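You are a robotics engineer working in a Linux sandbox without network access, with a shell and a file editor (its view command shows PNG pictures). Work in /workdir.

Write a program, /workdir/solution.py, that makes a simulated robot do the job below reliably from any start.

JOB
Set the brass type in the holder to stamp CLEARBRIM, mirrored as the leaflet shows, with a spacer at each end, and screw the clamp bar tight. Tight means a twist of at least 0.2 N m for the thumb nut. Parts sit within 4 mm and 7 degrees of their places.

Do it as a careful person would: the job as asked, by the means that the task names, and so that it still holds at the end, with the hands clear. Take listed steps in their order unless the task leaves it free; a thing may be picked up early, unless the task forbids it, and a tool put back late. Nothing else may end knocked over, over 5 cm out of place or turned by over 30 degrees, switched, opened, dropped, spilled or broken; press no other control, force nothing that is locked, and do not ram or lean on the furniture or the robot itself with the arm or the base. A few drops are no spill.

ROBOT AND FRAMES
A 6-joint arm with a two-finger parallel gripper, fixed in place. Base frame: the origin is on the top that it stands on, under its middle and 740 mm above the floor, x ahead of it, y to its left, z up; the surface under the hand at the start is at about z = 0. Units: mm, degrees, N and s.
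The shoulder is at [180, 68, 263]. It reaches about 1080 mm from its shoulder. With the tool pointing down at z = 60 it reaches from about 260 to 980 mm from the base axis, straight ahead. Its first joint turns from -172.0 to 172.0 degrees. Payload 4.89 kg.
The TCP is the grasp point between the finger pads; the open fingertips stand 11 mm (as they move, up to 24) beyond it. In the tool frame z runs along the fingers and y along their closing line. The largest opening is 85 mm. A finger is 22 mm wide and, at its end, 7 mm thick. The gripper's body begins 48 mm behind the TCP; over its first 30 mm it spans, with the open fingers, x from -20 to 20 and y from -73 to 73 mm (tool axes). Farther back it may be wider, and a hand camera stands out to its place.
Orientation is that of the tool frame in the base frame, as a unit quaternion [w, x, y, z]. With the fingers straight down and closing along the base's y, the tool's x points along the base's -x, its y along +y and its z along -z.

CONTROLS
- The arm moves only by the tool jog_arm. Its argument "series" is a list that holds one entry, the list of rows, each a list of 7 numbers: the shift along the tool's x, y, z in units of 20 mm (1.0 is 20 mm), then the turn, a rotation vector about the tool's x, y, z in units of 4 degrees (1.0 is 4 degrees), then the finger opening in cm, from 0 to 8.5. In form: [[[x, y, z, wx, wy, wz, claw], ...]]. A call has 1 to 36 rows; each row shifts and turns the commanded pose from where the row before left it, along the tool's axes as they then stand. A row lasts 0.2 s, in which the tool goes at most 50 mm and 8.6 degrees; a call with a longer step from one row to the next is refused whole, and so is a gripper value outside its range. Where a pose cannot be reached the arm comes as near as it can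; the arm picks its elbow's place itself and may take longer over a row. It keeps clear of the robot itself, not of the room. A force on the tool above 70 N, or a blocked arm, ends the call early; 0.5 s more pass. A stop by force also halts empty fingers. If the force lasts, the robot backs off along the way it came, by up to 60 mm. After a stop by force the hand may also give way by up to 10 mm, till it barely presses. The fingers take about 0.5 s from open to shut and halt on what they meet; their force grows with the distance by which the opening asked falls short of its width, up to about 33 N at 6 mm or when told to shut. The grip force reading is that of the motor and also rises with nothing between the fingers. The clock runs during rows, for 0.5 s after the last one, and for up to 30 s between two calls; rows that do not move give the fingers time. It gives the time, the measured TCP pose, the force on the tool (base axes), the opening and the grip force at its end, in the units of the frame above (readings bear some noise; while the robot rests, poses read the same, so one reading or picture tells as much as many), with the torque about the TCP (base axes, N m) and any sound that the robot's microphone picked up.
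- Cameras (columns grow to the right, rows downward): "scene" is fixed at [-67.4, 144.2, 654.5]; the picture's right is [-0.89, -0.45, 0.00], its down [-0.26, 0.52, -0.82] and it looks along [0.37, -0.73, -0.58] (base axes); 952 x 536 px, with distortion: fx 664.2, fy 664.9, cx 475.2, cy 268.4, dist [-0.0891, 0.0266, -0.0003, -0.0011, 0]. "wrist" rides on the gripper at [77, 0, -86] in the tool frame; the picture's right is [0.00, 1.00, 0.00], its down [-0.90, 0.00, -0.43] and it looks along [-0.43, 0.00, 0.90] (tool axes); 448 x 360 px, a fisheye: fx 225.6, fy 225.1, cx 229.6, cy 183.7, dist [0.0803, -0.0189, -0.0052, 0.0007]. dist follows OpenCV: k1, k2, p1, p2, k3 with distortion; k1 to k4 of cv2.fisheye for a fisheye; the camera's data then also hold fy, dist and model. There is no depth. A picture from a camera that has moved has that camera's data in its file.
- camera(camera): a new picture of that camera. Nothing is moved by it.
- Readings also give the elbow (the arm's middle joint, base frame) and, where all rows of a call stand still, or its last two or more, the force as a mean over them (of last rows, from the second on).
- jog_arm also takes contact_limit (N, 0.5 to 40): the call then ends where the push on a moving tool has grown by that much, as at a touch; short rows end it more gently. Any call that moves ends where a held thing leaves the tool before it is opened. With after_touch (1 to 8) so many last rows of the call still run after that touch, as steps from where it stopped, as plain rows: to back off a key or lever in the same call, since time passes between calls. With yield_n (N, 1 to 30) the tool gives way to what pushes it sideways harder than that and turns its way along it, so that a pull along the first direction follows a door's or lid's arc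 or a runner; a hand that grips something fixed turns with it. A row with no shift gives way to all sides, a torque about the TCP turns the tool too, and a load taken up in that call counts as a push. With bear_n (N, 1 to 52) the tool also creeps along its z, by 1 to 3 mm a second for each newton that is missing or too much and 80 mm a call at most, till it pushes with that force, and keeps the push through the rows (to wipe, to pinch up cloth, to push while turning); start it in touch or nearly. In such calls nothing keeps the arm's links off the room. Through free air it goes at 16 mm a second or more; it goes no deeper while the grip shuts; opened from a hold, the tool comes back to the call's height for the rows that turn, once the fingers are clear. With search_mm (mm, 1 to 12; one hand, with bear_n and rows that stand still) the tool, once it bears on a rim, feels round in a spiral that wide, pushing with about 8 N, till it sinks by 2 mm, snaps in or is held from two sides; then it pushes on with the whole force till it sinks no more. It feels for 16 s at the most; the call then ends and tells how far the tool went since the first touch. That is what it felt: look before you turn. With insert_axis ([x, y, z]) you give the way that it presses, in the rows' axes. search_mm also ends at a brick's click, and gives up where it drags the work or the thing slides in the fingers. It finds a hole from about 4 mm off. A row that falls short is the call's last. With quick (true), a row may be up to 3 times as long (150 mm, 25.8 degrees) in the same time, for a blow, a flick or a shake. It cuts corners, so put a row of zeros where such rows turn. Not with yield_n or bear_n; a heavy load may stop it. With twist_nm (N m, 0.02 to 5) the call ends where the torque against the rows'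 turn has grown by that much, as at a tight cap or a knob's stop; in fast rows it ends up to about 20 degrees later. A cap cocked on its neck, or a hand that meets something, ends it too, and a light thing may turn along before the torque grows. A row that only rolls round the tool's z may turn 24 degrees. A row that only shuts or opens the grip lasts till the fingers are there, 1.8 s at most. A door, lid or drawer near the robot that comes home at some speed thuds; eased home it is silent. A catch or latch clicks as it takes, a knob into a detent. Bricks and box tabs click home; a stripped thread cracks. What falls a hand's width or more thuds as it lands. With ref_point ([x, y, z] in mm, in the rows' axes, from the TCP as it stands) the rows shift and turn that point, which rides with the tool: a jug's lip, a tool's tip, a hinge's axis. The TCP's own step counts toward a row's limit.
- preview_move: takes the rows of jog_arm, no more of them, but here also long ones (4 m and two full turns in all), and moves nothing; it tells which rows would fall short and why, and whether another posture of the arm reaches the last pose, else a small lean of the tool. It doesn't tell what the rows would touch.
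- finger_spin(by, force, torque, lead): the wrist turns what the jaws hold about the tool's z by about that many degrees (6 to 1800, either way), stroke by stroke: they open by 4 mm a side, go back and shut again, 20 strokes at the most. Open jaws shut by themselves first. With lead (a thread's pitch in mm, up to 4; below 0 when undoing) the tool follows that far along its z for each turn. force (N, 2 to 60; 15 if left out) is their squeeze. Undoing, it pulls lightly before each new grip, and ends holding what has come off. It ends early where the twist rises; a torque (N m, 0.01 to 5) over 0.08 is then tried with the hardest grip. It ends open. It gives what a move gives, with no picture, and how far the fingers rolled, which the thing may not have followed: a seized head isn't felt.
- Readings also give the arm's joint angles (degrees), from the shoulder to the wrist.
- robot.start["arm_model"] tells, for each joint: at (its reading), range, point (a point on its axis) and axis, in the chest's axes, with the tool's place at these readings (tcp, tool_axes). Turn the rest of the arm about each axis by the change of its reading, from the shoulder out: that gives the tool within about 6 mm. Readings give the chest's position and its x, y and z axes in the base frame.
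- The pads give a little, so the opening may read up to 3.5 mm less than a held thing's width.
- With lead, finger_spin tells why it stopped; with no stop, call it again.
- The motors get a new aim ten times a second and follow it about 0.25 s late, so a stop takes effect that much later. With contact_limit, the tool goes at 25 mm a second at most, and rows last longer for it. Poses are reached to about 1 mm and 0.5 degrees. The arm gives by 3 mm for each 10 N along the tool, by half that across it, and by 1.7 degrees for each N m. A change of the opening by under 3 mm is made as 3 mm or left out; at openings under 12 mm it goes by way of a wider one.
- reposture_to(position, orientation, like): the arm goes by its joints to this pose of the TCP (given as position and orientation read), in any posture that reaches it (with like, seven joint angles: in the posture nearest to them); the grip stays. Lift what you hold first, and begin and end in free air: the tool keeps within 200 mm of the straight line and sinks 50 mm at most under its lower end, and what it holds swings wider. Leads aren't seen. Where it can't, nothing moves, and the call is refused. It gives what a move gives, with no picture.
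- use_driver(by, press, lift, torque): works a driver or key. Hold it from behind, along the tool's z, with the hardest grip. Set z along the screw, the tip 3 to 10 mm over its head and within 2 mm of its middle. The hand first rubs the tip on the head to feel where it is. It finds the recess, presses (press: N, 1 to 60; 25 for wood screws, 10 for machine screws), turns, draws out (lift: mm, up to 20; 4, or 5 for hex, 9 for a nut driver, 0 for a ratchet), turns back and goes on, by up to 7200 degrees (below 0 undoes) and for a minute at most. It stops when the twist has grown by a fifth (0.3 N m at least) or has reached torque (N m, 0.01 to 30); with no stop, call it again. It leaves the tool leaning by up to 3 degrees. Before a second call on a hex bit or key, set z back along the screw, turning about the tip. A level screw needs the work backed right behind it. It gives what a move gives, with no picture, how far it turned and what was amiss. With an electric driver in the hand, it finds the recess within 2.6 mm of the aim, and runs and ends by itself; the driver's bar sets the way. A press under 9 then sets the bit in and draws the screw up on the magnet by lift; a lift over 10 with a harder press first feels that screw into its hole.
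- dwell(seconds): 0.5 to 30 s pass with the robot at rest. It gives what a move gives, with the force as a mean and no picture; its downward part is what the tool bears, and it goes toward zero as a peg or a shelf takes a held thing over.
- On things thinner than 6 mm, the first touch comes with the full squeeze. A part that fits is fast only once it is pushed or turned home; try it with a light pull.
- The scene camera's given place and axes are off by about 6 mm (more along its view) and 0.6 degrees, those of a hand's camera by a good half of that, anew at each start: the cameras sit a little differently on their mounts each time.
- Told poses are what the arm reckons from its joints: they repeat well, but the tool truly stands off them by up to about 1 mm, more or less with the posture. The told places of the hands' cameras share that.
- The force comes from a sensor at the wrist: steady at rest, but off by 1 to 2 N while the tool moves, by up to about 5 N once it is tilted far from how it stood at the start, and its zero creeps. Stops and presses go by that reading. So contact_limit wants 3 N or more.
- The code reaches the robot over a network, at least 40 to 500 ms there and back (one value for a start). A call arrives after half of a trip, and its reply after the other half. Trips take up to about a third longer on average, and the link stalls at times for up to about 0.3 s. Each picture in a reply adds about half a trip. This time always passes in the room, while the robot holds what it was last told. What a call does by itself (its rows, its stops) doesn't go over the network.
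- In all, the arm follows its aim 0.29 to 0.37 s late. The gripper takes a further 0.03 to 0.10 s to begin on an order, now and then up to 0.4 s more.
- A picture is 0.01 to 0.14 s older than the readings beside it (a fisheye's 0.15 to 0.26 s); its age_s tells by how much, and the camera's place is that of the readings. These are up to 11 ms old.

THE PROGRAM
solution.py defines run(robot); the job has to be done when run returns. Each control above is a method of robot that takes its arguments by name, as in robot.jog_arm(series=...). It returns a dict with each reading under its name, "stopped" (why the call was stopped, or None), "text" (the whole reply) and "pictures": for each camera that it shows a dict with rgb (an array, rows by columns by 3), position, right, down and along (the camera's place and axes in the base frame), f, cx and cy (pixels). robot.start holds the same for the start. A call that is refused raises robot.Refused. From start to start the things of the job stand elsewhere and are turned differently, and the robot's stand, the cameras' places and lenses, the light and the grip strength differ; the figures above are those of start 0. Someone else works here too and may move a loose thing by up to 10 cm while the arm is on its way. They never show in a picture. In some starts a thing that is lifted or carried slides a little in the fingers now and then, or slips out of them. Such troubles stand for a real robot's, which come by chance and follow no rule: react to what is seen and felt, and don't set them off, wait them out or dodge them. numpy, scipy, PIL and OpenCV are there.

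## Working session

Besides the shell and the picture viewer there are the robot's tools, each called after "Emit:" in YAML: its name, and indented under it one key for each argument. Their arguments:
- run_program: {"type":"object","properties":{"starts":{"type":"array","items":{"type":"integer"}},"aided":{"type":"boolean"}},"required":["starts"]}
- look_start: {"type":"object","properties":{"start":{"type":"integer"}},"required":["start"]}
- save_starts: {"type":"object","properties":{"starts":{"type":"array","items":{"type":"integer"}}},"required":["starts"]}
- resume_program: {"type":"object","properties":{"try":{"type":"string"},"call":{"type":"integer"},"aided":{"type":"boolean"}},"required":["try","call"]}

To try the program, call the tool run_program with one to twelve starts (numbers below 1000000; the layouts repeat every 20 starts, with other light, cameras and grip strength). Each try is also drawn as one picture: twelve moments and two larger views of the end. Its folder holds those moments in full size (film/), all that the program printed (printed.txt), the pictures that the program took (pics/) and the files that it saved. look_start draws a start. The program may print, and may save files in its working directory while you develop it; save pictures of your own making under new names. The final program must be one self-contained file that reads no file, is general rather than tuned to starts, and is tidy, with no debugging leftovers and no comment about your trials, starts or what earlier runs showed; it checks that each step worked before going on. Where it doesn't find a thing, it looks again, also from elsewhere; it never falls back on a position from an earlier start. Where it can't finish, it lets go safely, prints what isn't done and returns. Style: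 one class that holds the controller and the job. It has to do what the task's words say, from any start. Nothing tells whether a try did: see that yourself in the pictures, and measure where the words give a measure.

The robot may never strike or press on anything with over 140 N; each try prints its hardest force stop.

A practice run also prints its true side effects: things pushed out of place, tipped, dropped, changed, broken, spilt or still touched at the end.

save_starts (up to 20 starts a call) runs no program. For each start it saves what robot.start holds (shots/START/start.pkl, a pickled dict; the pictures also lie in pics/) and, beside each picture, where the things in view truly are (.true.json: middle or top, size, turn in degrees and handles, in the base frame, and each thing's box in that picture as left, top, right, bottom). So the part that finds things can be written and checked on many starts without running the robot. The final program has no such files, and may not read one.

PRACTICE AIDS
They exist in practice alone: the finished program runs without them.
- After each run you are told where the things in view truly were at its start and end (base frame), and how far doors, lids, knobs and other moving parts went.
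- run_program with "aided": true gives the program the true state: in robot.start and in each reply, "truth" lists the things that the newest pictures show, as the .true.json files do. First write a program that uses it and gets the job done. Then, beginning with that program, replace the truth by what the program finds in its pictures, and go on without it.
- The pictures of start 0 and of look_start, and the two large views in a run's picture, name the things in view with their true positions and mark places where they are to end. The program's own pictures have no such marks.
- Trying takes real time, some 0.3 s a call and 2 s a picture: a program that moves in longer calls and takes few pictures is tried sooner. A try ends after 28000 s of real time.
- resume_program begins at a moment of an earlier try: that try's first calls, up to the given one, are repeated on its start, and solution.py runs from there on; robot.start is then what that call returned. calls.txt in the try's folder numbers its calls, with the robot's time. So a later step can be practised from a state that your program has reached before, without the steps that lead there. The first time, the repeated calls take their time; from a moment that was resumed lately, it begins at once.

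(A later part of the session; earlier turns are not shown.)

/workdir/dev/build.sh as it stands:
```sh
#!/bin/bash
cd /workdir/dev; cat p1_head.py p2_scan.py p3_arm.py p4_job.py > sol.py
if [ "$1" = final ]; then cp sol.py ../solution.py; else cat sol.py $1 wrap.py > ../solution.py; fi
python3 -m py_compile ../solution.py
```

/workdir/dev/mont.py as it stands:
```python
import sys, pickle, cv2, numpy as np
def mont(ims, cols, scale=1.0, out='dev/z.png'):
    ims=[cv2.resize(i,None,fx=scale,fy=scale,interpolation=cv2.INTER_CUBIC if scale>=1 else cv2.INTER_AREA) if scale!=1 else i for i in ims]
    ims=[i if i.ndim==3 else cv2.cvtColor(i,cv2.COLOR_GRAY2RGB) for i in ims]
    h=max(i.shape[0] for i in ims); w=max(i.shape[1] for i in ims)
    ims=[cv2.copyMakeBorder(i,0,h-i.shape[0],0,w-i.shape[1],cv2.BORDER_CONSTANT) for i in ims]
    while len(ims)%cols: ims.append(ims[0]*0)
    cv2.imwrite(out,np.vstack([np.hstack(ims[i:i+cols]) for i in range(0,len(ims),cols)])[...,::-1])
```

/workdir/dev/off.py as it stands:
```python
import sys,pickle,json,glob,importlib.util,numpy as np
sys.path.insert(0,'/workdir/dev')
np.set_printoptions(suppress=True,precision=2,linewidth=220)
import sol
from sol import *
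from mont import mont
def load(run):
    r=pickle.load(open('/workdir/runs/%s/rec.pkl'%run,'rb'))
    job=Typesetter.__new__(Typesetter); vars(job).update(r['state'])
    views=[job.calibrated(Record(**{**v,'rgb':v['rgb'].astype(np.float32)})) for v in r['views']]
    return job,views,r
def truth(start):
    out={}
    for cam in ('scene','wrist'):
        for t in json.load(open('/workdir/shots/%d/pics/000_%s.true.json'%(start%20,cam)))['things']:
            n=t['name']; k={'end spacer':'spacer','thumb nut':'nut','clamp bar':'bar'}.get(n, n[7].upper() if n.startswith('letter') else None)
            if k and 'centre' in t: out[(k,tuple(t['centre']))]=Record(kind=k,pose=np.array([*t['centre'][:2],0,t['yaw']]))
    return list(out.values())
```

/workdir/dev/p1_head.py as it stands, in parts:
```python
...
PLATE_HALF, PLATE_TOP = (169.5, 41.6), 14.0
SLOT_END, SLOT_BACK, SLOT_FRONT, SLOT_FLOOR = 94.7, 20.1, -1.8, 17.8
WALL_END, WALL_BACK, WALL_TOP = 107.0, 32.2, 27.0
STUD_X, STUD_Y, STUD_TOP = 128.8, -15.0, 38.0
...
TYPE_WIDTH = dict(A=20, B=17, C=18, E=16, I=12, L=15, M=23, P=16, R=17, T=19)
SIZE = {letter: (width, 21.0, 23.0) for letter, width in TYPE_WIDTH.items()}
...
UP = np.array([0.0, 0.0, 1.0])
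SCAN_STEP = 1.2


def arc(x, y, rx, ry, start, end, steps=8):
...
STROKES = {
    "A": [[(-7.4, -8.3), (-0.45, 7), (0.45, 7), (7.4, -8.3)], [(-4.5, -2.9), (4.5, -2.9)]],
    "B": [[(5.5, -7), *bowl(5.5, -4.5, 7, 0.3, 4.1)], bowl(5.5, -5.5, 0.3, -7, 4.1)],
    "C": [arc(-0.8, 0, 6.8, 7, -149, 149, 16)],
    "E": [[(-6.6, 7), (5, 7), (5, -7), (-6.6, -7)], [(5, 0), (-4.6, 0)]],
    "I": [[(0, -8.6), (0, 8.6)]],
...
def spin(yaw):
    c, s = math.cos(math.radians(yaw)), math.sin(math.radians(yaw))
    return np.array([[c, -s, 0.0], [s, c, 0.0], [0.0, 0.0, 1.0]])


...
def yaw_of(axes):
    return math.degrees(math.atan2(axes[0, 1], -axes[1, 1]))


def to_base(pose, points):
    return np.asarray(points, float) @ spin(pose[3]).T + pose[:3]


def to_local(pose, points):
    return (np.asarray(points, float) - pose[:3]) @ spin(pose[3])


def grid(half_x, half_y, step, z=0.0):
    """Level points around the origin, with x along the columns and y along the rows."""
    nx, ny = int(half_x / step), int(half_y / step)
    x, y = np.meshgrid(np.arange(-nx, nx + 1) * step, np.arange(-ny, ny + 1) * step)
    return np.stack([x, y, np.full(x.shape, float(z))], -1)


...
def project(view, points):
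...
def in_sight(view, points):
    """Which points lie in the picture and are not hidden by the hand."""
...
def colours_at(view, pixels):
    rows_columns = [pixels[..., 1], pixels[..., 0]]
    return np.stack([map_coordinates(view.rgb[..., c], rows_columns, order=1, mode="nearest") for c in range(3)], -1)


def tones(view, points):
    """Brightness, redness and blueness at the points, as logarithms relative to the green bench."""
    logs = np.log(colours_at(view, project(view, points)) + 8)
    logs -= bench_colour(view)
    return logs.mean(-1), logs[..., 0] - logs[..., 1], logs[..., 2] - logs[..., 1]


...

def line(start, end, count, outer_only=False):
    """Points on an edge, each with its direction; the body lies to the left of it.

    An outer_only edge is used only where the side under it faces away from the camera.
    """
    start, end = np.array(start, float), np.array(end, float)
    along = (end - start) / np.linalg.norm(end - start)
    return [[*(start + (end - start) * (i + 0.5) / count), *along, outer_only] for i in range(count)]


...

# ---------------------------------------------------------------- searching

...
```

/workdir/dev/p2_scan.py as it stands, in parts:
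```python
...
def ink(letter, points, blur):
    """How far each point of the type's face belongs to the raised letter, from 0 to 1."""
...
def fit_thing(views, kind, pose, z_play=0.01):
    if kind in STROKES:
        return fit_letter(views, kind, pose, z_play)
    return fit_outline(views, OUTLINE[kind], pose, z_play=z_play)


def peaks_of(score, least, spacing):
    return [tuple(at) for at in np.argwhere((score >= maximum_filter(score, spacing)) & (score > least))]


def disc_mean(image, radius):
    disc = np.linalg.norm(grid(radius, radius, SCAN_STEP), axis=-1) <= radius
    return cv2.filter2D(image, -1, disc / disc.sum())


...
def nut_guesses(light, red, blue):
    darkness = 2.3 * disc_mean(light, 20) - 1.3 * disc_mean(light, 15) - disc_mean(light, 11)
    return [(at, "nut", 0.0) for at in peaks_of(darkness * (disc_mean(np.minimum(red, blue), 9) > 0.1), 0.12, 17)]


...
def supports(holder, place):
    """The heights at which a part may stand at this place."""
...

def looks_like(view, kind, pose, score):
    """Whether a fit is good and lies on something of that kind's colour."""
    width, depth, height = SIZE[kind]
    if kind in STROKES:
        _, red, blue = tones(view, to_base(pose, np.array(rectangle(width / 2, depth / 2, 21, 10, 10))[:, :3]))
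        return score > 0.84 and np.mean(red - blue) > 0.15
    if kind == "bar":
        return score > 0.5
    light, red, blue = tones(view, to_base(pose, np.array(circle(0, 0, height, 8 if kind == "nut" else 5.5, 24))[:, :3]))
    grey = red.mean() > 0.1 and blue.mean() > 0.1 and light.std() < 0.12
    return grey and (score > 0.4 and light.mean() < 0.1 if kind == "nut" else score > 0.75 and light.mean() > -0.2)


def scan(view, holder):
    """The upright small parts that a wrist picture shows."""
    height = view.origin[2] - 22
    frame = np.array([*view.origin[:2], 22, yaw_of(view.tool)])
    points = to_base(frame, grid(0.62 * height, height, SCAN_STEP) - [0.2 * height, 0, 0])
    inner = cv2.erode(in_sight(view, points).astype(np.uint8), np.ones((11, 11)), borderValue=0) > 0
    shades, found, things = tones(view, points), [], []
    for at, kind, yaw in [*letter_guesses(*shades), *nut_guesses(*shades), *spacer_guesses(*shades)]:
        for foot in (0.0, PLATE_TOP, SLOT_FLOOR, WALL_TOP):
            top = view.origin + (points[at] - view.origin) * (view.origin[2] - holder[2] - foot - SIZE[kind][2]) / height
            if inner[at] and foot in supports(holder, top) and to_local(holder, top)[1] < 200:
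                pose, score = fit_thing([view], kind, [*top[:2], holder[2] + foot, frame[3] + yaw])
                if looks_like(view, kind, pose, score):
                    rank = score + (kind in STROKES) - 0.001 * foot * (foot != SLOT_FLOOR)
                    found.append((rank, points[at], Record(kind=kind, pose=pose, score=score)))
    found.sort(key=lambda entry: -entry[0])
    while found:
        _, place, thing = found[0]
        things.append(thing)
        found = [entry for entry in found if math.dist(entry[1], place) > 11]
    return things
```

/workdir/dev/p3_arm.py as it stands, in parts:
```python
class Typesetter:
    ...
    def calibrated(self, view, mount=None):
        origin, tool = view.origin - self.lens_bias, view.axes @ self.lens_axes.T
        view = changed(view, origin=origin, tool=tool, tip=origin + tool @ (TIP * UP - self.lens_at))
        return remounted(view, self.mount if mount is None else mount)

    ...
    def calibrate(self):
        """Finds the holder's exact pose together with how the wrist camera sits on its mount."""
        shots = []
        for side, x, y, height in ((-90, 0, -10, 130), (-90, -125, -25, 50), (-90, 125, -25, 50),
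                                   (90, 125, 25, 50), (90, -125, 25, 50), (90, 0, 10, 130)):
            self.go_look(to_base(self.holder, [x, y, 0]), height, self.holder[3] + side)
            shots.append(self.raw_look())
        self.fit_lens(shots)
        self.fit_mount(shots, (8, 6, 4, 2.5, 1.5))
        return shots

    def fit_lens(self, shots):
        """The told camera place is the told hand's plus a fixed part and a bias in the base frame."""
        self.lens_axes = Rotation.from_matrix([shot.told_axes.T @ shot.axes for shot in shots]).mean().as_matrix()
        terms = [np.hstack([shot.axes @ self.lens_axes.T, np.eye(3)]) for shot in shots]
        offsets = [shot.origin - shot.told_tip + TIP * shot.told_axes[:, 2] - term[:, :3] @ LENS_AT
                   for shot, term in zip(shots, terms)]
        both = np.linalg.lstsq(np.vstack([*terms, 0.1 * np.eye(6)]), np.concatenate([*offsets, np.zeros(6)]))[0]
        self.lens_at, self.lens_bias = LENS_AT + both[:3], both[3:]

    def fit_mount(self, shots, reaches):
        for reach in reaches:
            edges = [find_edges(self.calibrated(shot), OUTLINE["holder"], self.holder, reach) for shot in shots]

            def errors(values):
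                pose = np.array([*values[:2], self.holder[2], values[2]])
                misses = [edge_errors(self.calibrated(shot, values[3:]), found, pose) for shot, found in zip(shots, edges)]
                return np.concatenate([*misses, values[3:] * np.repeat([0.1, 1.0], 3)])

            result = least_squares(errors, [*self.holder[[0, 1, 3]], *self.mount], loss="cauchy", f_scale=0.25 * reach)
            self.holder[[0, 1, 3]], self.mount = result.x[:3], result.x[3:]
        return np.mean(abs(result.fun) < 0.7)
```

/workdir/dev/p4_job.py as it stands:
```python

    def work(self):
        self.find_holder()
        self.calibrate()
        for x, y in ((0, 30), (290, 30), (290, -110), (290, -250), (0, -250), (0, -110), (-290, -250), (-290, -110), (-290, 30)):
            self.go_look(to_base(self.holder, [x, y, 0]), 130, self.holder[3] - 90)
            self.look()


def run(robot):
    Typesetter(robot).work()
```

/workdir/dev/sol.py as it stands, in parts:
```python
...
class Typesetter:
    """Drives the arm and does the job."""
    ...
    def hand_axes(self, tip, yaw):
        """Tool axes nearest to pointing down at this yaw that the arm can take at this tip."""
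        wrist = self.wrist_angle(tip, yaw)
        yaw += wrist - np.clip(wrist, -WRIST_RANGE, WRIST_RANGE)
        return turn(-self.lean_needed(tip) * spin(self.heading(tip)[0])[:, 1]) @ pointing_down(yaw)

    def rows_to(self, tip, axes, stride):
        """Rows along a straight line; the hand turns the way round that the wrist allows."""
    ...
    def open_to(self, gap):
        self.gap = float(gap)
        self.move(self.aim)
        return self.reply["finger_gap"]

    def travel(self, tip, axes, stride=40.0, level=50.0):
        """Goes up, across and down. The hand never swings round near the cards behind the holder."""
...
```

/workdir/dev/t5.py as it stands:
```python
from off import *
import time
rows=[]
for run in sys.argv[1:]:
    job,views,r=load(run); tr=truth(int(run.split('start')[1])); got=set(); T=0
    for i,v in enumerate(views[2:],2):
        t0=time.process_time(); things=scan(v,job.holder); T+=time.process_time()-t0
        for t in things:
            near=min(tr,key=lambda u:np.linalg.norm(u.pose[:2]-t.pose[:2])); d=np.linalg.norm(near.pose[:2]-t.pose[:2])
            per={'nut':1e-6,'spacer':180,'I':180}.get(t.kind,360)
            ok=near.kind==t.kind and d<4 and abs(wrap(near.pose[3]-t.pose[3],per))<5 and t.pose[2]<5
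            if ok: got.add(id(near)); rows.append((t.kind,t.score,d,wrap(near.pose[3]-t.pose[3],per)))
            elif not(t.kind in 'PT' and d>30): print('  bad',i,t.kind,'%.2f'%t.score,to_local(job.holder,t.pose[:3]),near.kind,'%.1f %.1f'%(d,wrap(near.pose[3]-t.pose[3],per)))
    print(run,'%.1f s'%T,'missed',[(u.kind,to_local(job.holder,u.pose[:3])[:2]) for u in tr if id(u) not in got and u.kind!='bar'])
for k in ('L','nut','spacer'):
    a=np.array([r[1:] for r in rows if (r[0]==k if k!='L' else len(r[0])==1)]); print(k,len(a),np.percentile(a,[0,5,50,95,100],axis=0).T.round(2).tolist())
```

View /workdir/dev/z.png

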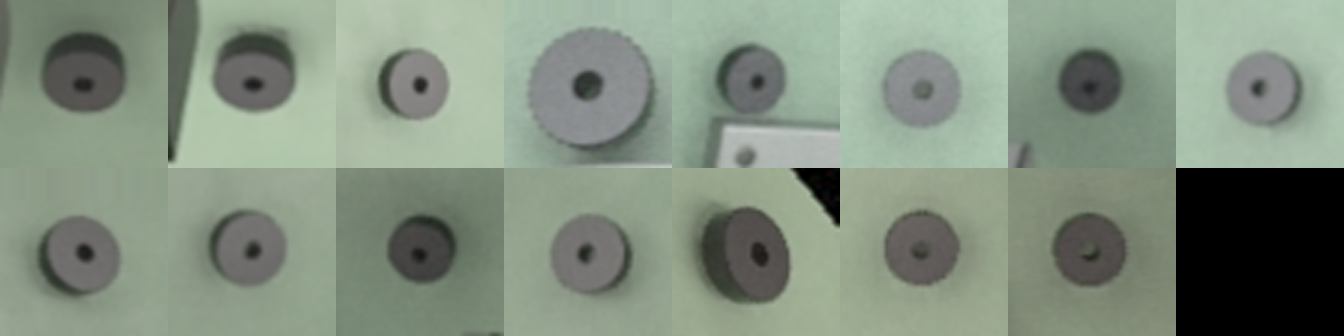

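```bash
cd /workdir/dev; python3 - <<'E'
s=open('p1_head.py').read()
i=s.index('def line('); j=s.index('# ---------------------------------------------------------------- searching')
s=s[:i]+'''def line(start, end, count, side=ANY):
    """Points on an edge, each with its direction; the body lies to the left of it.

    A NEAR edge counts only where the body's side at it faces the camera, a FAR one only where it does not.
    """
    start, end = np.array(start, float), np.array(end, float)
    along = (end - start) / np.linalg.norm(end - start)
    return [[*(start + (end - start) * (i + 0.5) / count), *along, side] for i in range(count)]


def circle(x, y, z, radius, count, side=ANY):
    return [[x + radius * math.cos(a), y + radius * math.sin(a), z, -math.sin(a), math.cos(a), 0, side]
            for a in np.arange(count) * 2 * math.pi / count]


def rectangle(half_x, half_y, z, count_x, count_y, side=ANY):
    x, y = half_x - 1.5, half_y - 1.5
    return (line((-x, -half_y, z), (x, -half_y, z), count_x, side)
            + line((half_x, -y, z), (half_x, y, z), count_y, side)
            + line((x, half_y, z), (-x, half_y, z), count_x, side)
            + line((-half_x, y, z), (-half_x, -y, z), count_y, side))


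def holder_outline():
    (x, y), plate, wall = PLATE_HALF, PLATE_TOP - 0.35, WALL_TOP - 0.6
    rows = line((-x, -y, plate), (x, -y, plate), 28, FAR)
    rows += line((WALL_END - 4, WALL_BACK, wall), (4 - WALL_END, WALL_BACK, wall), 20, FAR)
    rows += line((-90, SLOT_BACK + 0.35, wall), (90, SLOT_BACK + 0.35, wall), 20)
    rows += line((-85, SLOT_FRONT, SLOT_FLOOR - 1.4), (85, SLOT_FRONT, SLOT_FLOOR - 1.4), 16)
    for end in (-1, 1):
        rows += line((end * x, -end * (y - 4), plate), (end * x, end * (y - 4), plate), 10, FAR)
        rows += line((end * 143 + 22, y, plate), (end * 143 - 22, y, plate), 6, FAR)
        rows += line((end * WALL_END, 15 - 13 * end, wall), (end * WALL_END, 15 + 13 * end, wall), 8, FAR)
        rows += line((end * (SLOT_END + 0.5), 2, wall), (end * (SLOT_END + 0.5), 17, wall), 8)
        for screw_y in (-31, 31):
            rows += circle(end * 159.7, screw_y, PLATE_TOP + 0.7, 4.4, 12)
    return rows


OUTLINE = {
    "holder": np.array(holder_outline()),
    "bar": np.array(rectangle(148.4, 12.9, 11.8, 50, 8, FAR) + rectangle(148.4, 12.9, 0.2, 50, 8, NEAR)
                    + circle(-STUD_X, 0, 12, 3.6, 16) + circle(STUD_X, 0, 12, 3.6, 16)),
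    "nut": np.array(circle(0, 0, 13, 12.6, 32) + circle(0, 0, 0.2, 12.6, 32, NEAR) + circle(0, 0, 13, 3.1, 12)),
    "spacer": np.array(rectangle(8, 10.5, 19, 8, 10)),
}


def visible_outline(view, outline, pose):
    """The outline's points that the view shows, their pixels, and the directions along and across the edge there."""
    points, along = to_base(pose, outline[:, :3]), outline[:, 3:6] @ spin(pose[3]).T
    side = np.where(((view.origin - points) * np.cross(along, UP)).sum(1) > 0, NEAR, FAR)
    usable = in_sight(view, points) & ((outline[:, 6] == ANY) | (outline[:, 6] == side))
    pixels = project(view, points[usable])
    tangent = project(view, points[usable] + 0.5 * along[usable]) - pixels
    tangent /= np.linalg.norm(tangent, axis=1, keepdims=True)
    return outline[usable, :3], pixels, tangent, tangent[:, ::-1] * [-1, 1]


def align(view, outline, pose, span, turns=(0,)):
    """The pose, shifted by up to span and turned, at which the outline lies best on edges."""
    points, _, _, normal = visible_outline(view, outline, pose)
    shifts, merits = grid(span, span, 0.8).reshape(-1, 3), []
    for yaw in turns:
        pixels = project(view, to_base(np.add(pose, [0, 0, 0, yaw]), points) + shifts[:, None])
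        slope = np.linalg.norm(colours_at(view, pixels + normal) - colours_at(view, pixels - normal), axis=-1)
        merits.append((slope / (slope + 25)).sum(1))
    best_turn, best_shift = np.unravel_index(np.argmax(merits), np.shape(merits))
    return np.add(pose, [*shifts[best_shift], turns[best_turn]])


def find_edges(view, outline, pose, reach):
    """Looks for the outline's edges up to reach pixels from where the pose puts them."""
    points, pixels, tangent, normal = visible_outline(view, outline, pose)
    steps = np.arange(-reach - 0.75, reach + 0.76, 0.25)
    across = pixels[:, None] + normal[:, None] * steps[:, None]
    profile = sum(colours_at(view, across + k * tangent[:, None]) for k in (-0.8, 0, 0.8)) / 3
    slope = np.linalg.norm(profile[:, 6:] - profile[:, :-6], axis=-1)
    steps, rows = steps[3:-3], np.arange(len(pixels))
    peaks = (slope[:, 1:-1] >= slope[:, :-2]) & (slope[:, 1:-1] > slope[:, 2:])
    merit = peaks * slope[:, 1:-1] * np.exp(-(steps[1:-1] / reach) ** 2)
    best = merit.argmax(1) + 1
    before, top, after = (slope[rows, best + k] for k in (-1, 0, 1))
    offset = steps[best] + np.clip(0.125 * (after - before) / (2 * top - before - after + 1e-9), -0.25, 0.25)
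    found = peaks.any(1) & (top > 5 + 0.05 * profile.mean((1, 2)))
    return Record(points=points[found], pixels=(pixels + normal * offset[:, None])[found],
                  normal=normal[found], sought=len(pixels))


def edge_errors(view, edges, pose):
    return ((project(view, to_base(pose, edges.points)) - edges.pixels) * edges.normal).sum(1)


def agreement(errors, edges):
    """The share of the edge points sought that lie where the fit puts them."""
    return np.sum(abs(errors) < 0.7) / max(sum(found.sought for found in edges), 12)


def fit_outline(views, outline, pose, reaches=(4, 2.5, 1.5), z_play=0.01):
    """Moves the pose onto the edges in the views; also gives their agreement with it."""
    first = np.array(pose, float)
    for reach in reaches:
        edges = [find_edges(view, outline, pose, reach) for view in views]
        anchor = np.array([*pose[:2], first[2], pose[3]])

        def errors(step):
            misses = [edge_errors(view, found, anchor + step) for view, found in zip(views, edges)]
            return np.concatenate([*misses, step * [0.02, 0.02, 0, 0.02], np.full(16, 0.2 * step[2] / z_play)])

        result = least_squares(errors, np.zeros(4), loss="cauchy", f_scale=0.25 * reach, max_nfev=20)
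        pose = anchor + result.x
    return pose, agreement(result.fun[:-20], edges)


'''+s[j:]
s=s.replace("SCAN_STEP = 1.2","\nSCAN_STEP = 1.2\nNEAR, ANY, FAR = -1, 0, 1")
open('p1_head.py','w').write(s)

s=open('p3_arm.py').read()
i=s.index('        self.fit_lens(shots)\n'); j=s.index('    def fit_lens')
s=s[:i]+'''        self.fit_lens(shots)
        if self.fit_mount(shots) < 0.6:
            raise RuntimeError("the holder's edges were not made out")

'''+s[j:]
i=s.index('    def fit_mount')
s=s[:i]+'''    def fit_mount(self, shots):
        outline = OUTLINE["holder"]
        poses = [align(self.calibrated(shot), outline, self.holder, 16, (-1, 0, 1)) for shot in shots]
        for reach in (5, 5, 4, 2.5, 1.5):
            edges = [find_edges(self.calibrated(shot), outline, pose, reach) for shot, pose in zip(shots, poses)]

            def errors(values):
                pose = np.array([*values[:2], self.holder[2], values[2]])
                misses = [edge_errors(self.calibrated(shot, values[3:]), found, pose) for shot, found in zip(shots, edges)]
                return np.concatenate([*misses, values[3:] * np.repeat([0.1, 1.0], 3)])

            result = least_squares(errors, [*self.holder[[0, 1, 3]], *self.mount], loss="cauchy", f_scale=0.25 * reach)
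            self.holder[[0, 1, 3]], self.mount = result.x[:3], result.x[3:]
            poses = [self.holder] * len(shots)
        return agreement(result.fun[:-6], edges)

'''
open('p3_arm.py','w').write(s)

s=open('p2_scan.py').read()
s=s.replace('''    darkness = 2.3 * disc_mean(light, 20) - 1.3 * disc_mean(light, 15) - disc_mean(light, 11)
    return [(at, "nut", 0.0) for at in peaks_of(darkness * (disc_mean(np.minimum(red, blue), 9) > 0.1), 0.12, 17)]''',
'''    """Places where a dark grey disc of a nut's size lies."""
    dark = np.clip(np.minimum(red, blue) / 0.18, 0, 1) * np.clip(0.6 - light, 0, 1)
    contrast = disc_mean(dark, 11) + 1.8 * disc_mean(dark, 16) - 2.8 * disc_mean(dark, 20)
    return [(at, "nut", 0.0) for at in peaks_of(contrast, 0.3, 17)]''')
s=s.replace('''        _, red, blue = tones(view, to_base(pose, np.array(rectangle(width / 2, depth / 2, 21, 10, 10))[:, :3]))
        return score > 0.84 and np.mean(red - blue) > 0.15''','''        face = grid(width / 2 - 2, depth / 2 - 2, 1, height)
        light, red, _ = tones(view, to_base(pose, face))
        rim = tones(view, to_base(pose, np.array(rectangle(width / 2, depth / 2, 21, 10, 10))[:, :3]))
        brass = np.mean(rim[1] - rim[2]) > 0.15 and np.percentile(red, 10) > 0.1
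        return score > 0.87 and brass and light[ink(kind, face, 0.3) > 0.8].mean() > -0.2''')
s=s.replace('''            if inner[at] and foot in supports(holder, top) and to_local(holder, top)[1] < 200:
                pose, score = fit_thing([view], kind, [*top[:2], holder[2] + foot, frame[3] + yaw])
                if looks_like(view, kind, pose, score):''','''            if inner[at] and foot in supports(holder, top) and to_local(holder, top)[1] < 200:
                guess = np.array([*top[:2], holder[2] + foot, frame[3] + yaw])
                if kind in STROKES and not is_brass(view, kind, guess):
                    continue
                guess = align(view, OUTLINE[kind], guess, 7) if kind == "nut" else guess
                pose, score = fit_thing([view], kind, guess)
                if looks_like(view, kind, pose, score) and math.dist(pose[:2], guess[:2]) < 3:''')
s=s.replace('''def looks_like(''','''def is_brass(view, letter, pose):
    """Whether a type at this pose would have a brass rim, a bright letter and no bench showing in its face."""
    face = grid(TYPE_WIDTH[letter] / 2 - 2.5, 8, 1, 23)
    light, red, _ = tones(view, to_base(pose, face))
    _, rim_red, rim_blue = tones(view, to_base(pose, np.array(rectangle(TYPE_WIDTH[letter] / 2, 10.5, 21, 10, 10))[:, :3]))
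    bright = light[ink(letter, face, 0.3) > 0.8].mean() > -0.2
    return bright and np.percentile(red, 15) > 0.1 and np.mean(rim_red - rim_blue) > 0.15


def looks_like(''')
i=s.index('        face = grid(width / 2 - 2, depth'); j=s.index('    if kind == "bar":\n        return score > 0.5')
s=s[:i]+"        return score > 0.87 and is_brass(view, kind, pose)\n"+s[j:]
s=s.replace("    width, depth, height = SIZE[kind]\n    if kind in STROKES:\n        return score","    if kind in STROKES:\n        return score").replace("circle(0, 0, height, 8 if","circle(0, 0, SIZE[kind][2], 8 if")
open('p2_scan.py','w').write(s)
E
./build.sh
cat >> off.py <<'E'
def recal(run):
    job,views,r=load(run)
    raw=[Record(**{**v,'rgb':v['rgb'].astype(np.float32)}) for v in r['views']]
    job.mount=np.zeros(6); job.holder=job.holder+[4,-4,0,0.7]
    sc=job.fit_mount(raw[2:8])
    return job,[job.calibrated(v) for v in raw],sc
E
sed -i 's/job,views,r=load(run); tr/job,views,sc=recal(run); print(run,"%.2f"%sc,job.holder,job.mount); tr/' t5.py
python3 t5.py 009_start0 010_start6 010_start14 010_start15 > a.txt & python3 t5.py 010_start4 010_start23 010_start8 > b.txt; wait; cat a.txt b.txt | head -70
```

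```text
009_start0 0.98 [ 230.72 -600.4     0.    269.96] [ 3.64  1.82 -2.78  0.02  0.06  0.27]
  bad 9 I 0.87 [283.63 198.28  -0.  ] nut 123.0 -74.8
009_start0 22.9 s missed []
010_start6 0.91 [ 260.49 -587.76    0.    135.06] [ 1.64  0.82 -5.13  0.11  0.01  0.1 ]
  bad 9 L 0.88 [249.25 191.97  -0.  ] spacer 235.6 -97.6
010_start6 23.2 s missed [('R', array([ 268.05, -110.77]))]
010_start14 0.89 [ 550.01 -230.89    0.    180.05] [ 0.66 -0.16  6.64 -0.11 -0.17  0.12]
  bad 2 L 0.87 [-153.6   -17.79   14.  ] L 33.0 44.0
  bad 8 L 0.87 [-154.     -9.92   14.  ] L 32.1 42.4
  bad 13 L 0.92 [-154.59  -30.04   14.  ] L 36.4 43.0
010_start14 28.2 s missed []
010_start15 0.90 [ 600.05 -230.79    0.    179.94] [ 0.12 -0.64  2.02  0.14  0.22 -0.11]
  bad 8 L 0.90 [183.1   11.36  -0.  ] R 14.5 3.3
010_start15 23.4 s missed []
L 135 [[0.92, 0.95, 0.98, 0.99, 0.99], [0.11, 0.29, 0.84, 1.98, 2.75], [-2.77, -1.08, -0.06, 0.95, 2.23]]
nut 20 [[0.68, 0.68, 0.76, 0.9, 1.0], [0.26, 0.31, 0.78, 2.02, 2.79], [-0.0, -0.0, 0.0, 0.0, 0.0]]
spacer 19 [[0.83, 0.88, 1.0, 1.0, 1.0], [0.14, 0.19, 0.85, 1.98, 2.15], [-1.04, -0.85, -0.18, 1.14, 1.3]]
010_start4 0.95 [131.41 599.73   0.   269.95] [ 1.7   0.92 -7.17  0.06  0.25  0.09]
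010_start4 24.4 s missed []
010_start23 0.96 [ 261.28 -586.66    0.    134.93] [ 0.44  2.35  2.18 -0.57 -0.24 -0.1 ]
010_start23 25.6 s missed [('nut', array([ 275.93, -157.61]))]
010_start8 0.98 [ 600.39 -231.18    0.    179.99] [-1.06 -3.14 -3.42 -0.31 -0.08  0.08]
  bad 2 L 0.88 [ 31.85 -75.4   -0.  ] M 5.9 46.6
  bad 8 nut 0.41 [ -6.89 160.87  -0.  ] R 113.8 -0.0
010_start8 29.2 s missed []
L 109 [[0.93, 0.94, 0.97, 0.99, 0.99], [0.12, 0.31, 0.9, 1.97, 2.49], [-1.78, -1.28, 0.03, 0.96, 2.19]]
nut 10 [[0.72, 0.72, 0.84, 0.9, 0.91], [0.19, 0.34, 1.32, 1.82, 1.82], [-0.0, -0.0, 0.0, 0.0, 0.0]]
spacer 14 [[1.0, 1.0, 1.0, 1.0, 1.0], [0.49, 0.5, 1.08, 1.68, 1.68], [-1.11, -0.53, 0.21, 1.06, 1.14]]
```

```bash
cd /workdir/dev; cat > t8.py <<'E'
from off import *
ims=[]
for run,p in (('010_start6',(268,-111,20)),('010_start23',(276,-157,10))):
    job,views,sc=recal(run)
    p=to_base(job.holder,p)
    for i,v in enumerate(views):
        if i>1 and in_sight(v,p[None])[0]:
            u=project(v,p); c=cv2.getRectSubPix(v.rgb,(70,70),tuple(u)); ims.append(np.clip(c,0,255).astype(np.uint8)); print(run,i,u,(p-v.origin)@v.tool)
mont(ims,6,3,'z.png')
E
python3 t8.py
```

```text
010_start6 7 [417.2  195.78] [-125.49  262.48  223.73]
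010_start6 13 [ 15.83 109.81] [  -2.42 -269.64  223.98]
010_start23 12 [ 31.54 172.16] [ -94.25 -277.3   228.16]
010_start23 13 [11.06 72.51] [  44.12 -276.56  228.27]
```

View /workdir/dev/z.png

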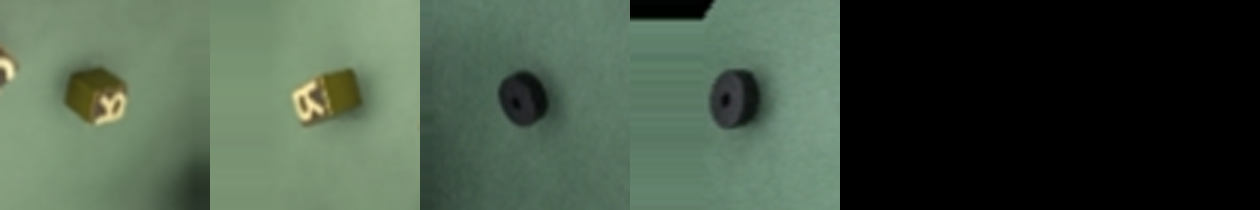

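```bash
cd /workdir; tail -22 runs/010_start6/log.txt | cut -c1-260 | head -12; grep -n "" runs/010_start6/calls.txt | sed -n 20,26p | cut -c1-400; python3 - <<'E'
import sys; sys.path.insert(0,'dev')
from off import *
job,views,r=load('010_start6')
for i in (8,9,10,11,12): print(i,to_local(job.holder,views[i].tip),to_local(job.holder,views[i].origin),yaw_of(views[i].tool)-job.holder[3], views[i].tip)
st=pickle.load(open('shots/6/start.pkl','rb')); print(st['joint angles'],st['position'],st['arm_model']['range'])
E
```

```text
< calibrate [<> <> <> <> <> <>]
   #19 jog_arm t=32 [218.0, -630.8, 153.5] F [-0.1, -0.1, 0.1] gap 40.3  
   #20 jog_arm t=33 [184.8, -664.0, 153.8] F [-0.3, 0.0, 0.1] gap 40.3  
   #21 view 8
   #22 jog_arm t=35 [-8.2, -471.9, 154.4] F [0.2, -0.4, 0.0] gap 40.3  {'out of reach, approached as far as the arm can': "row 8 (row 8: the arm would meet the robot's body; short by 18.0 mm and 0.0 degrees)"}
   #23 view 9
   #24 jog_arm t=37 [17.3, -439.5, 154.0] F [-0.5, -0.5, 0.0] gap 40.3  {'out of reach, approached as far as the arm can': "row 2 (row 2: the arm would meet the robot's body; short by 30.0 mm and 0.0 degrees)"}
   #25 view 10
   #26 jog_arm t=38 [17.1, -439.6, 153.9] F [-0.4, -0.7, 0.2] gap 40.3  {'out of reach, approached as far as the arm can': "row 1 (row 1: the arm would meet the robot's body; short by 34.0 mm and 0.0 degrees)"}
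   #27 view 11
   #28 jog_arm t=41 [383.1, -465.2, 154.3] F [-0.7, 0.0, 0.2] gap 40.3  
   #29 view 12
20:20 32.9 s jog_arm
21:21 33.0 s camera
22:22 35.4 s jog_arm
23:23 35.5 s camera
24:24 36.6 s jog_arm
25:25 36.7 s camera
26:26 37.7 s jog_arm
8 [ -0.37 107.32 130.04] [ -2.13  29.22 244.03] -89.87305765809333 [ 184.94 -663.98  130.04]
9 [272.04 108.1  130.44] [270.47  29.41 244.03] -89.85775286578303 [  -8.43 -472.11  130.44]
10 [277.01  66.66 130.04] [275.37 -12.03 243.62] -89.81888541955527 [  17.32 -439.26  130.04]
11 [277.03  66.74 129.99] [275.37 -11.89 243.63] -89.82648303174878 [  17.25 -439.3   129.99]
12 [  -0.14 -173.73  130.56] [  -1.92 -252.45  244.12] -89.81652004995 [ 383.31 -464.88  130.56]
[-48.8, 15.8, 0.0, 101.0, 116.8, 90.0, -48.8] [533.4, -337.6, 253.3] [[-170.0, 170.0], [-95.0, 112.0], [0.0, 0.0], [2.0, 164.0], [-66.0, 273.0], [-170.0, 170.0], [-175.0, 175.0]]
```

```bash
cd /workdir; grep -c "out of reach" runs/009*/log.txt runs/010*/log.txt; python3 - <<'E'
import pickle,numpy as np
for s in range(20):
    st=pickle.load(open('shots/%d/start.pkl'%s,'rb')); print(s,np.round(st['pictures']['scene']['position']),np.round(st['position']),end=' | ')
print(st['arm_model'])
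E
cat > dev/x1.py <<'E'

ENTRY='probe'
def probe(self):
    self.open_to(40)
    home=np.array([300,-500,130.]); self.travel(home,self.hand_axes(home,45))
    out=open('map.txt','w'); first=True
    for z,yaw in ((10,45),(50,45),(130,45),(50,135)):
        print('z',z,'yaw',yaw,'x from -100 to 300',file=out)
        for y in range(-200,-560,-50):
            line=''
            for x in range(-100,301,50):
                tip=np.array([x,y,z*1.]); rows=self.rows_to(tip,self.hand_axes(tip,yaw),60)
                r=self.robot.preview_move(series=[rows[:36]])
                bad='body' in r['text'] or 'short by' in r['text']
                if first and bad: print(r['text'],file=out); first=False
                line+=' B' if 'body' in r['text'] else ' x' if bad else ' .'
            print(y,line,file=out)
    out.close()
Typesetter.probe=probe
E
dev/build.sh x1.py
```

```text
runs/009_start0/log.txt:1
runs/009_start14/log.txt:0
runs/009_start15/log.txt:0
runs/009_start23/log.txt:0
runs/009_start4/log.txt:0
runs/009_start6/log.txt:0
runs/010_start14/log.txt:1
runs/010_start15/log.txt:0
runs/010_start23/log.txt:3
runs/010_start4/log.txt:0
runs/010_start6/log.txt:3
runs/010_start8/log.txt:0
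0 [-67. 144. 654.] [ 455. -424.  309.] | 1 [ 608.   45. 1054.] [ 399. -432.  315.] | 2 [ 634.   44. 1062.] [ 484. -234.  284.] | 3 [ 654. -521.  971.] [ 193. -475.  324.] | 4 [-145.  490. 1031.] [329. 492. 341.] | 5 [ 734.  102. 1024.] [437.  11. 346.] | 6 [ 460. -426. 1064.] [ 533. -338.  253.] | 7 [  -76. -1051.   802.] [ 337. -300.  331.] | 8 [ 772.  129. 1046.] [454. 188. 251.] | 9 [ 777.   89. 1018.] [ 449. -115.  345.] | 10 [806. 148. 947.] [617. 128. 267.] | 11 [ 621.  150. 1025.] [ 441. -202.  349.] | 12 [1228.   57.  679.] [ 496. -388.  305.] | 13 [ 720.  -76. 1011.] [459.   4. 322.] | 14 [ 535.  317. 1340.] [593. -76. 311.] | 15 [ 748.   37. 1021.] [465.  99. 321.] | 16 [ 454.  206. 1051.] [ 423. -383.  262.] | 17 [ 902.   60. 1015.] [ 504. -112.  289.] | 18 [ 743.  188. 1003.] [ 357. -331.  327.] | 19 [804.  -8. 978.] [457. -44. 300.] | {'at': [-25.96, -12.29, 0.0, 122.71, 110.41, 90.02, -26.01], 'range': [[-170.0, 170.0], [-95.0, 112.0], [0.0, 0.0], [2.0, 164.0], [-66.0, 273.0], [-170.0, 170.0], [-175.0, 175.0]], 'point': [[60.0, 0.0, 0.0], [120.4, 124.1, 0.0], [120.4, 124.1, 0.0], [-18.3, 45.9, 415.3], [312.0, -114.9, 278.5], [367.6, -0.8, 278.5], [457.5, -44.6, 178.5]], 'axis': [[0.0, 0.0, 1.0], [0.4378, 0.8991, 0.0], [0.0, 0.0, 0.0], [0.4378, 0.8991, 0.0], [-0.4378, -0.8991, 0.0], [-0.8991, 0.4378, 0.0001], [-0.0002, -0.0003, -1.0]], 'slides': [False, False, False, False, False, False, False], 'tcp': [457.5, -44.6, 36.5], 'tool_axes': [[-1.0, -0.0009, 0.0002], [-0.0009, 1.0, -0.0003], [-0.0002, -0.0003, -1.0]]}
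```

Emit:
run_program:
  starts: [6]

```text
start 6: the program ran to its end; ended at 41 s after 291 calls; force stops 0; side effects: none; picture: runs/011_start6/film.png
truly, at the start (base frame, mm): end spacer middle [544.0, -749.0, 10.0], turned 68.0 degrees; letter c type middle [191.0, -385.0, 12.0], turned -80.0 degrees; letter l type middle [423.0, -761.0, 12.0], turned -16.0 degrees; letter e type middle [284.0, -800.0, 12.0], turned -93.0 degrees; letter a type middle [389.0, -888.0, 12.0], turned -98.0 degrees; letter r type middle [281.0, -473.0, 12.0], turned 131.0 degrees; letter b type middle [371.0, -531.0, 12.0], turned -92.0 degrees; letter r type middle [149.0, -320.0, 12.0], turned 54.0 degrees; letter i type middle [453.0, -701.0, 12.0], turned -83.0 degrees; letter m type middle [304.0, -518.0, 12.0], turned -57.0 degrees; end spacer middle [72.0, -347.0, 10.0], turned -49.0 degrees; clamp bar middle [397.0, -415.0, 6.0], turned -26.0 degrees; thumb nut middle [259.0, -749.0, 7.0], turned -19.0 degrees; thumb nut middle [436.0, -603.0, 7.0], turned -11.0 degrees; letter p type middle [390.0, -581.0, 12.0], turned 131.0 degrees
truly, at the end (base frame, mm): end spacer middle [544.0, -749.0, 10.0], turned 68.0 degrees; letter c type middle [191.0, -385.0, 12.0], turned -80.0 degrees; letter l type middle [423.0, -761.0, 12.0], turned -16.0 degrees; letter e type middle [284.0, -800.0, 12.0], turned -93.0 degrees; letter a type middle [389.0, -888.0, 12.0], turned -98.0 degrees; letter r type middle [281.0, -473.0, 12.0], turned 131.0 degrees; letter b type middle [371.0, -531.0, 12.0], turned -92.0 degrees; letter r type middle [149.0, -320.0, 12.0], turned 54.0 degrees; letter i type middle [453.0, -701.0, 12.0], turned -83.0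 degrees; letter m type middle [304.0, -518.0, 12.0], turned -57.0 degrees; end spacer middle [72.0, -347.0, 10.0], turned -49.0 degrees; clamp bar middle [397.0, -415.0, 6.0], turned -26.0 degrees; thumb nut middle [259.0, -749.0, 7.0], turned -19.0 degrees; thumb nut middle [436.0, -603.0, 7.0], turned -11.0 degrees; letter p type middle [390.0, -581.0, 12.0], turned 131.0 degrees; letter t type middle [127.0, -403.0, 12.0], turned 135.0 degrees
```

```bash
cd /workdir; cat runs/011_start6/map.txt
```

```text
z 10 yaw 45 x from -100 to 300
would fall short: row 5, 6, 7, 8, 9 (row 5: the arm would meet the robot's body; short by 29.0 mm and 0.0 degrees; no clear posture reaches the last pose from here)
-200  B B B B B B B B .
-250  B B B B B B B . .
-300  B B B B . . . . .
-350  B B B B . . . . .
-400  B B B B . . . . .
-450  B B B . . . . . .
-500  B B B . . . . . .
-550  B B . . . . . . .
z 50 yaw 45 x from -100 to 300
-200  B B B B B B B . .
-250  B B B B B B . . .
-300  B B B B . . . . .
-350  B B B B . . . . .
-400  B B B B . . . . .
-450  B B B . . . . . .
-500  B B B . . . . . .
-550  B B . . . . . . .
z 130 yaw 45 x from -100 to 300
-200  B B B B B B . . .
-250  B B B . . . . . .
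-300  B B B B . . . . .
-350  B B B B . . . . .
-400  B B B B . . . . .
-450  B B . . . . . . .
-500  B B . . . . . . .
-550  B B B . . . . . .
z 50 yaw 135 x from -100 to 300
-200  B B B B B B B . .
-250  B B B B B B . . .
-300  B B B B . . . . .
-350  B B B B . . . . .
-400  B B B B . . . . .
-450  B B B . . . . . .
-500  B B B . . . . . .
-550  B B . . . . . . .
```

```bash
cd /workdir; ls runs/010_start6/film; grep "out of reach" runs/009_start0/log.txt runs/010_start14/log.txt | cut -c1-300; python3 - <<'E'
import sys,cv2,glob; sys.path.insert(0,'dev')
from mont import mont
f=sorted(glob.glob('runs/010_start6/film/*'))
ims=[cv2.imread(x)[...,::-1].copy() for x in (f[8],f[-1])]
print([i.shape for i in ims]); mont(ims,2,0.9,'dev/z.png')
E
```

```text
00_0s.png
01_9s.png
02_15s.png
03_15s.png
04_21s.png
05_26s.png
06_32s.png
07_37s.png
08_42s.png
09_42s.png
10_48s.png
11_49s.png
runs/009_start0/log.txt:   #32 jog_arm t=46 [90.9, -378.9, 153.2] F [0.4, -0.6, 0.9] gap 40.2  {'out of reach, approached as far as the arm can': "row 7 (row 7: the arm would meet the robot's body; short by 5.0 mm and 0.0 degrees)"}
runs/010_start14/log.txt:   #26 jog_arm t=36 [260.3, -101.7, 153.9] F [0.4, 0.0, 0.0] gap 40.0  {'out of reach, approached as far as the arm can': "row 3 (row 3: the arm would meet the robot's body; short by 9.0 mm and 0.0 degrees)"}
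[(400, 640, 3), (400, 640, 3)]
```

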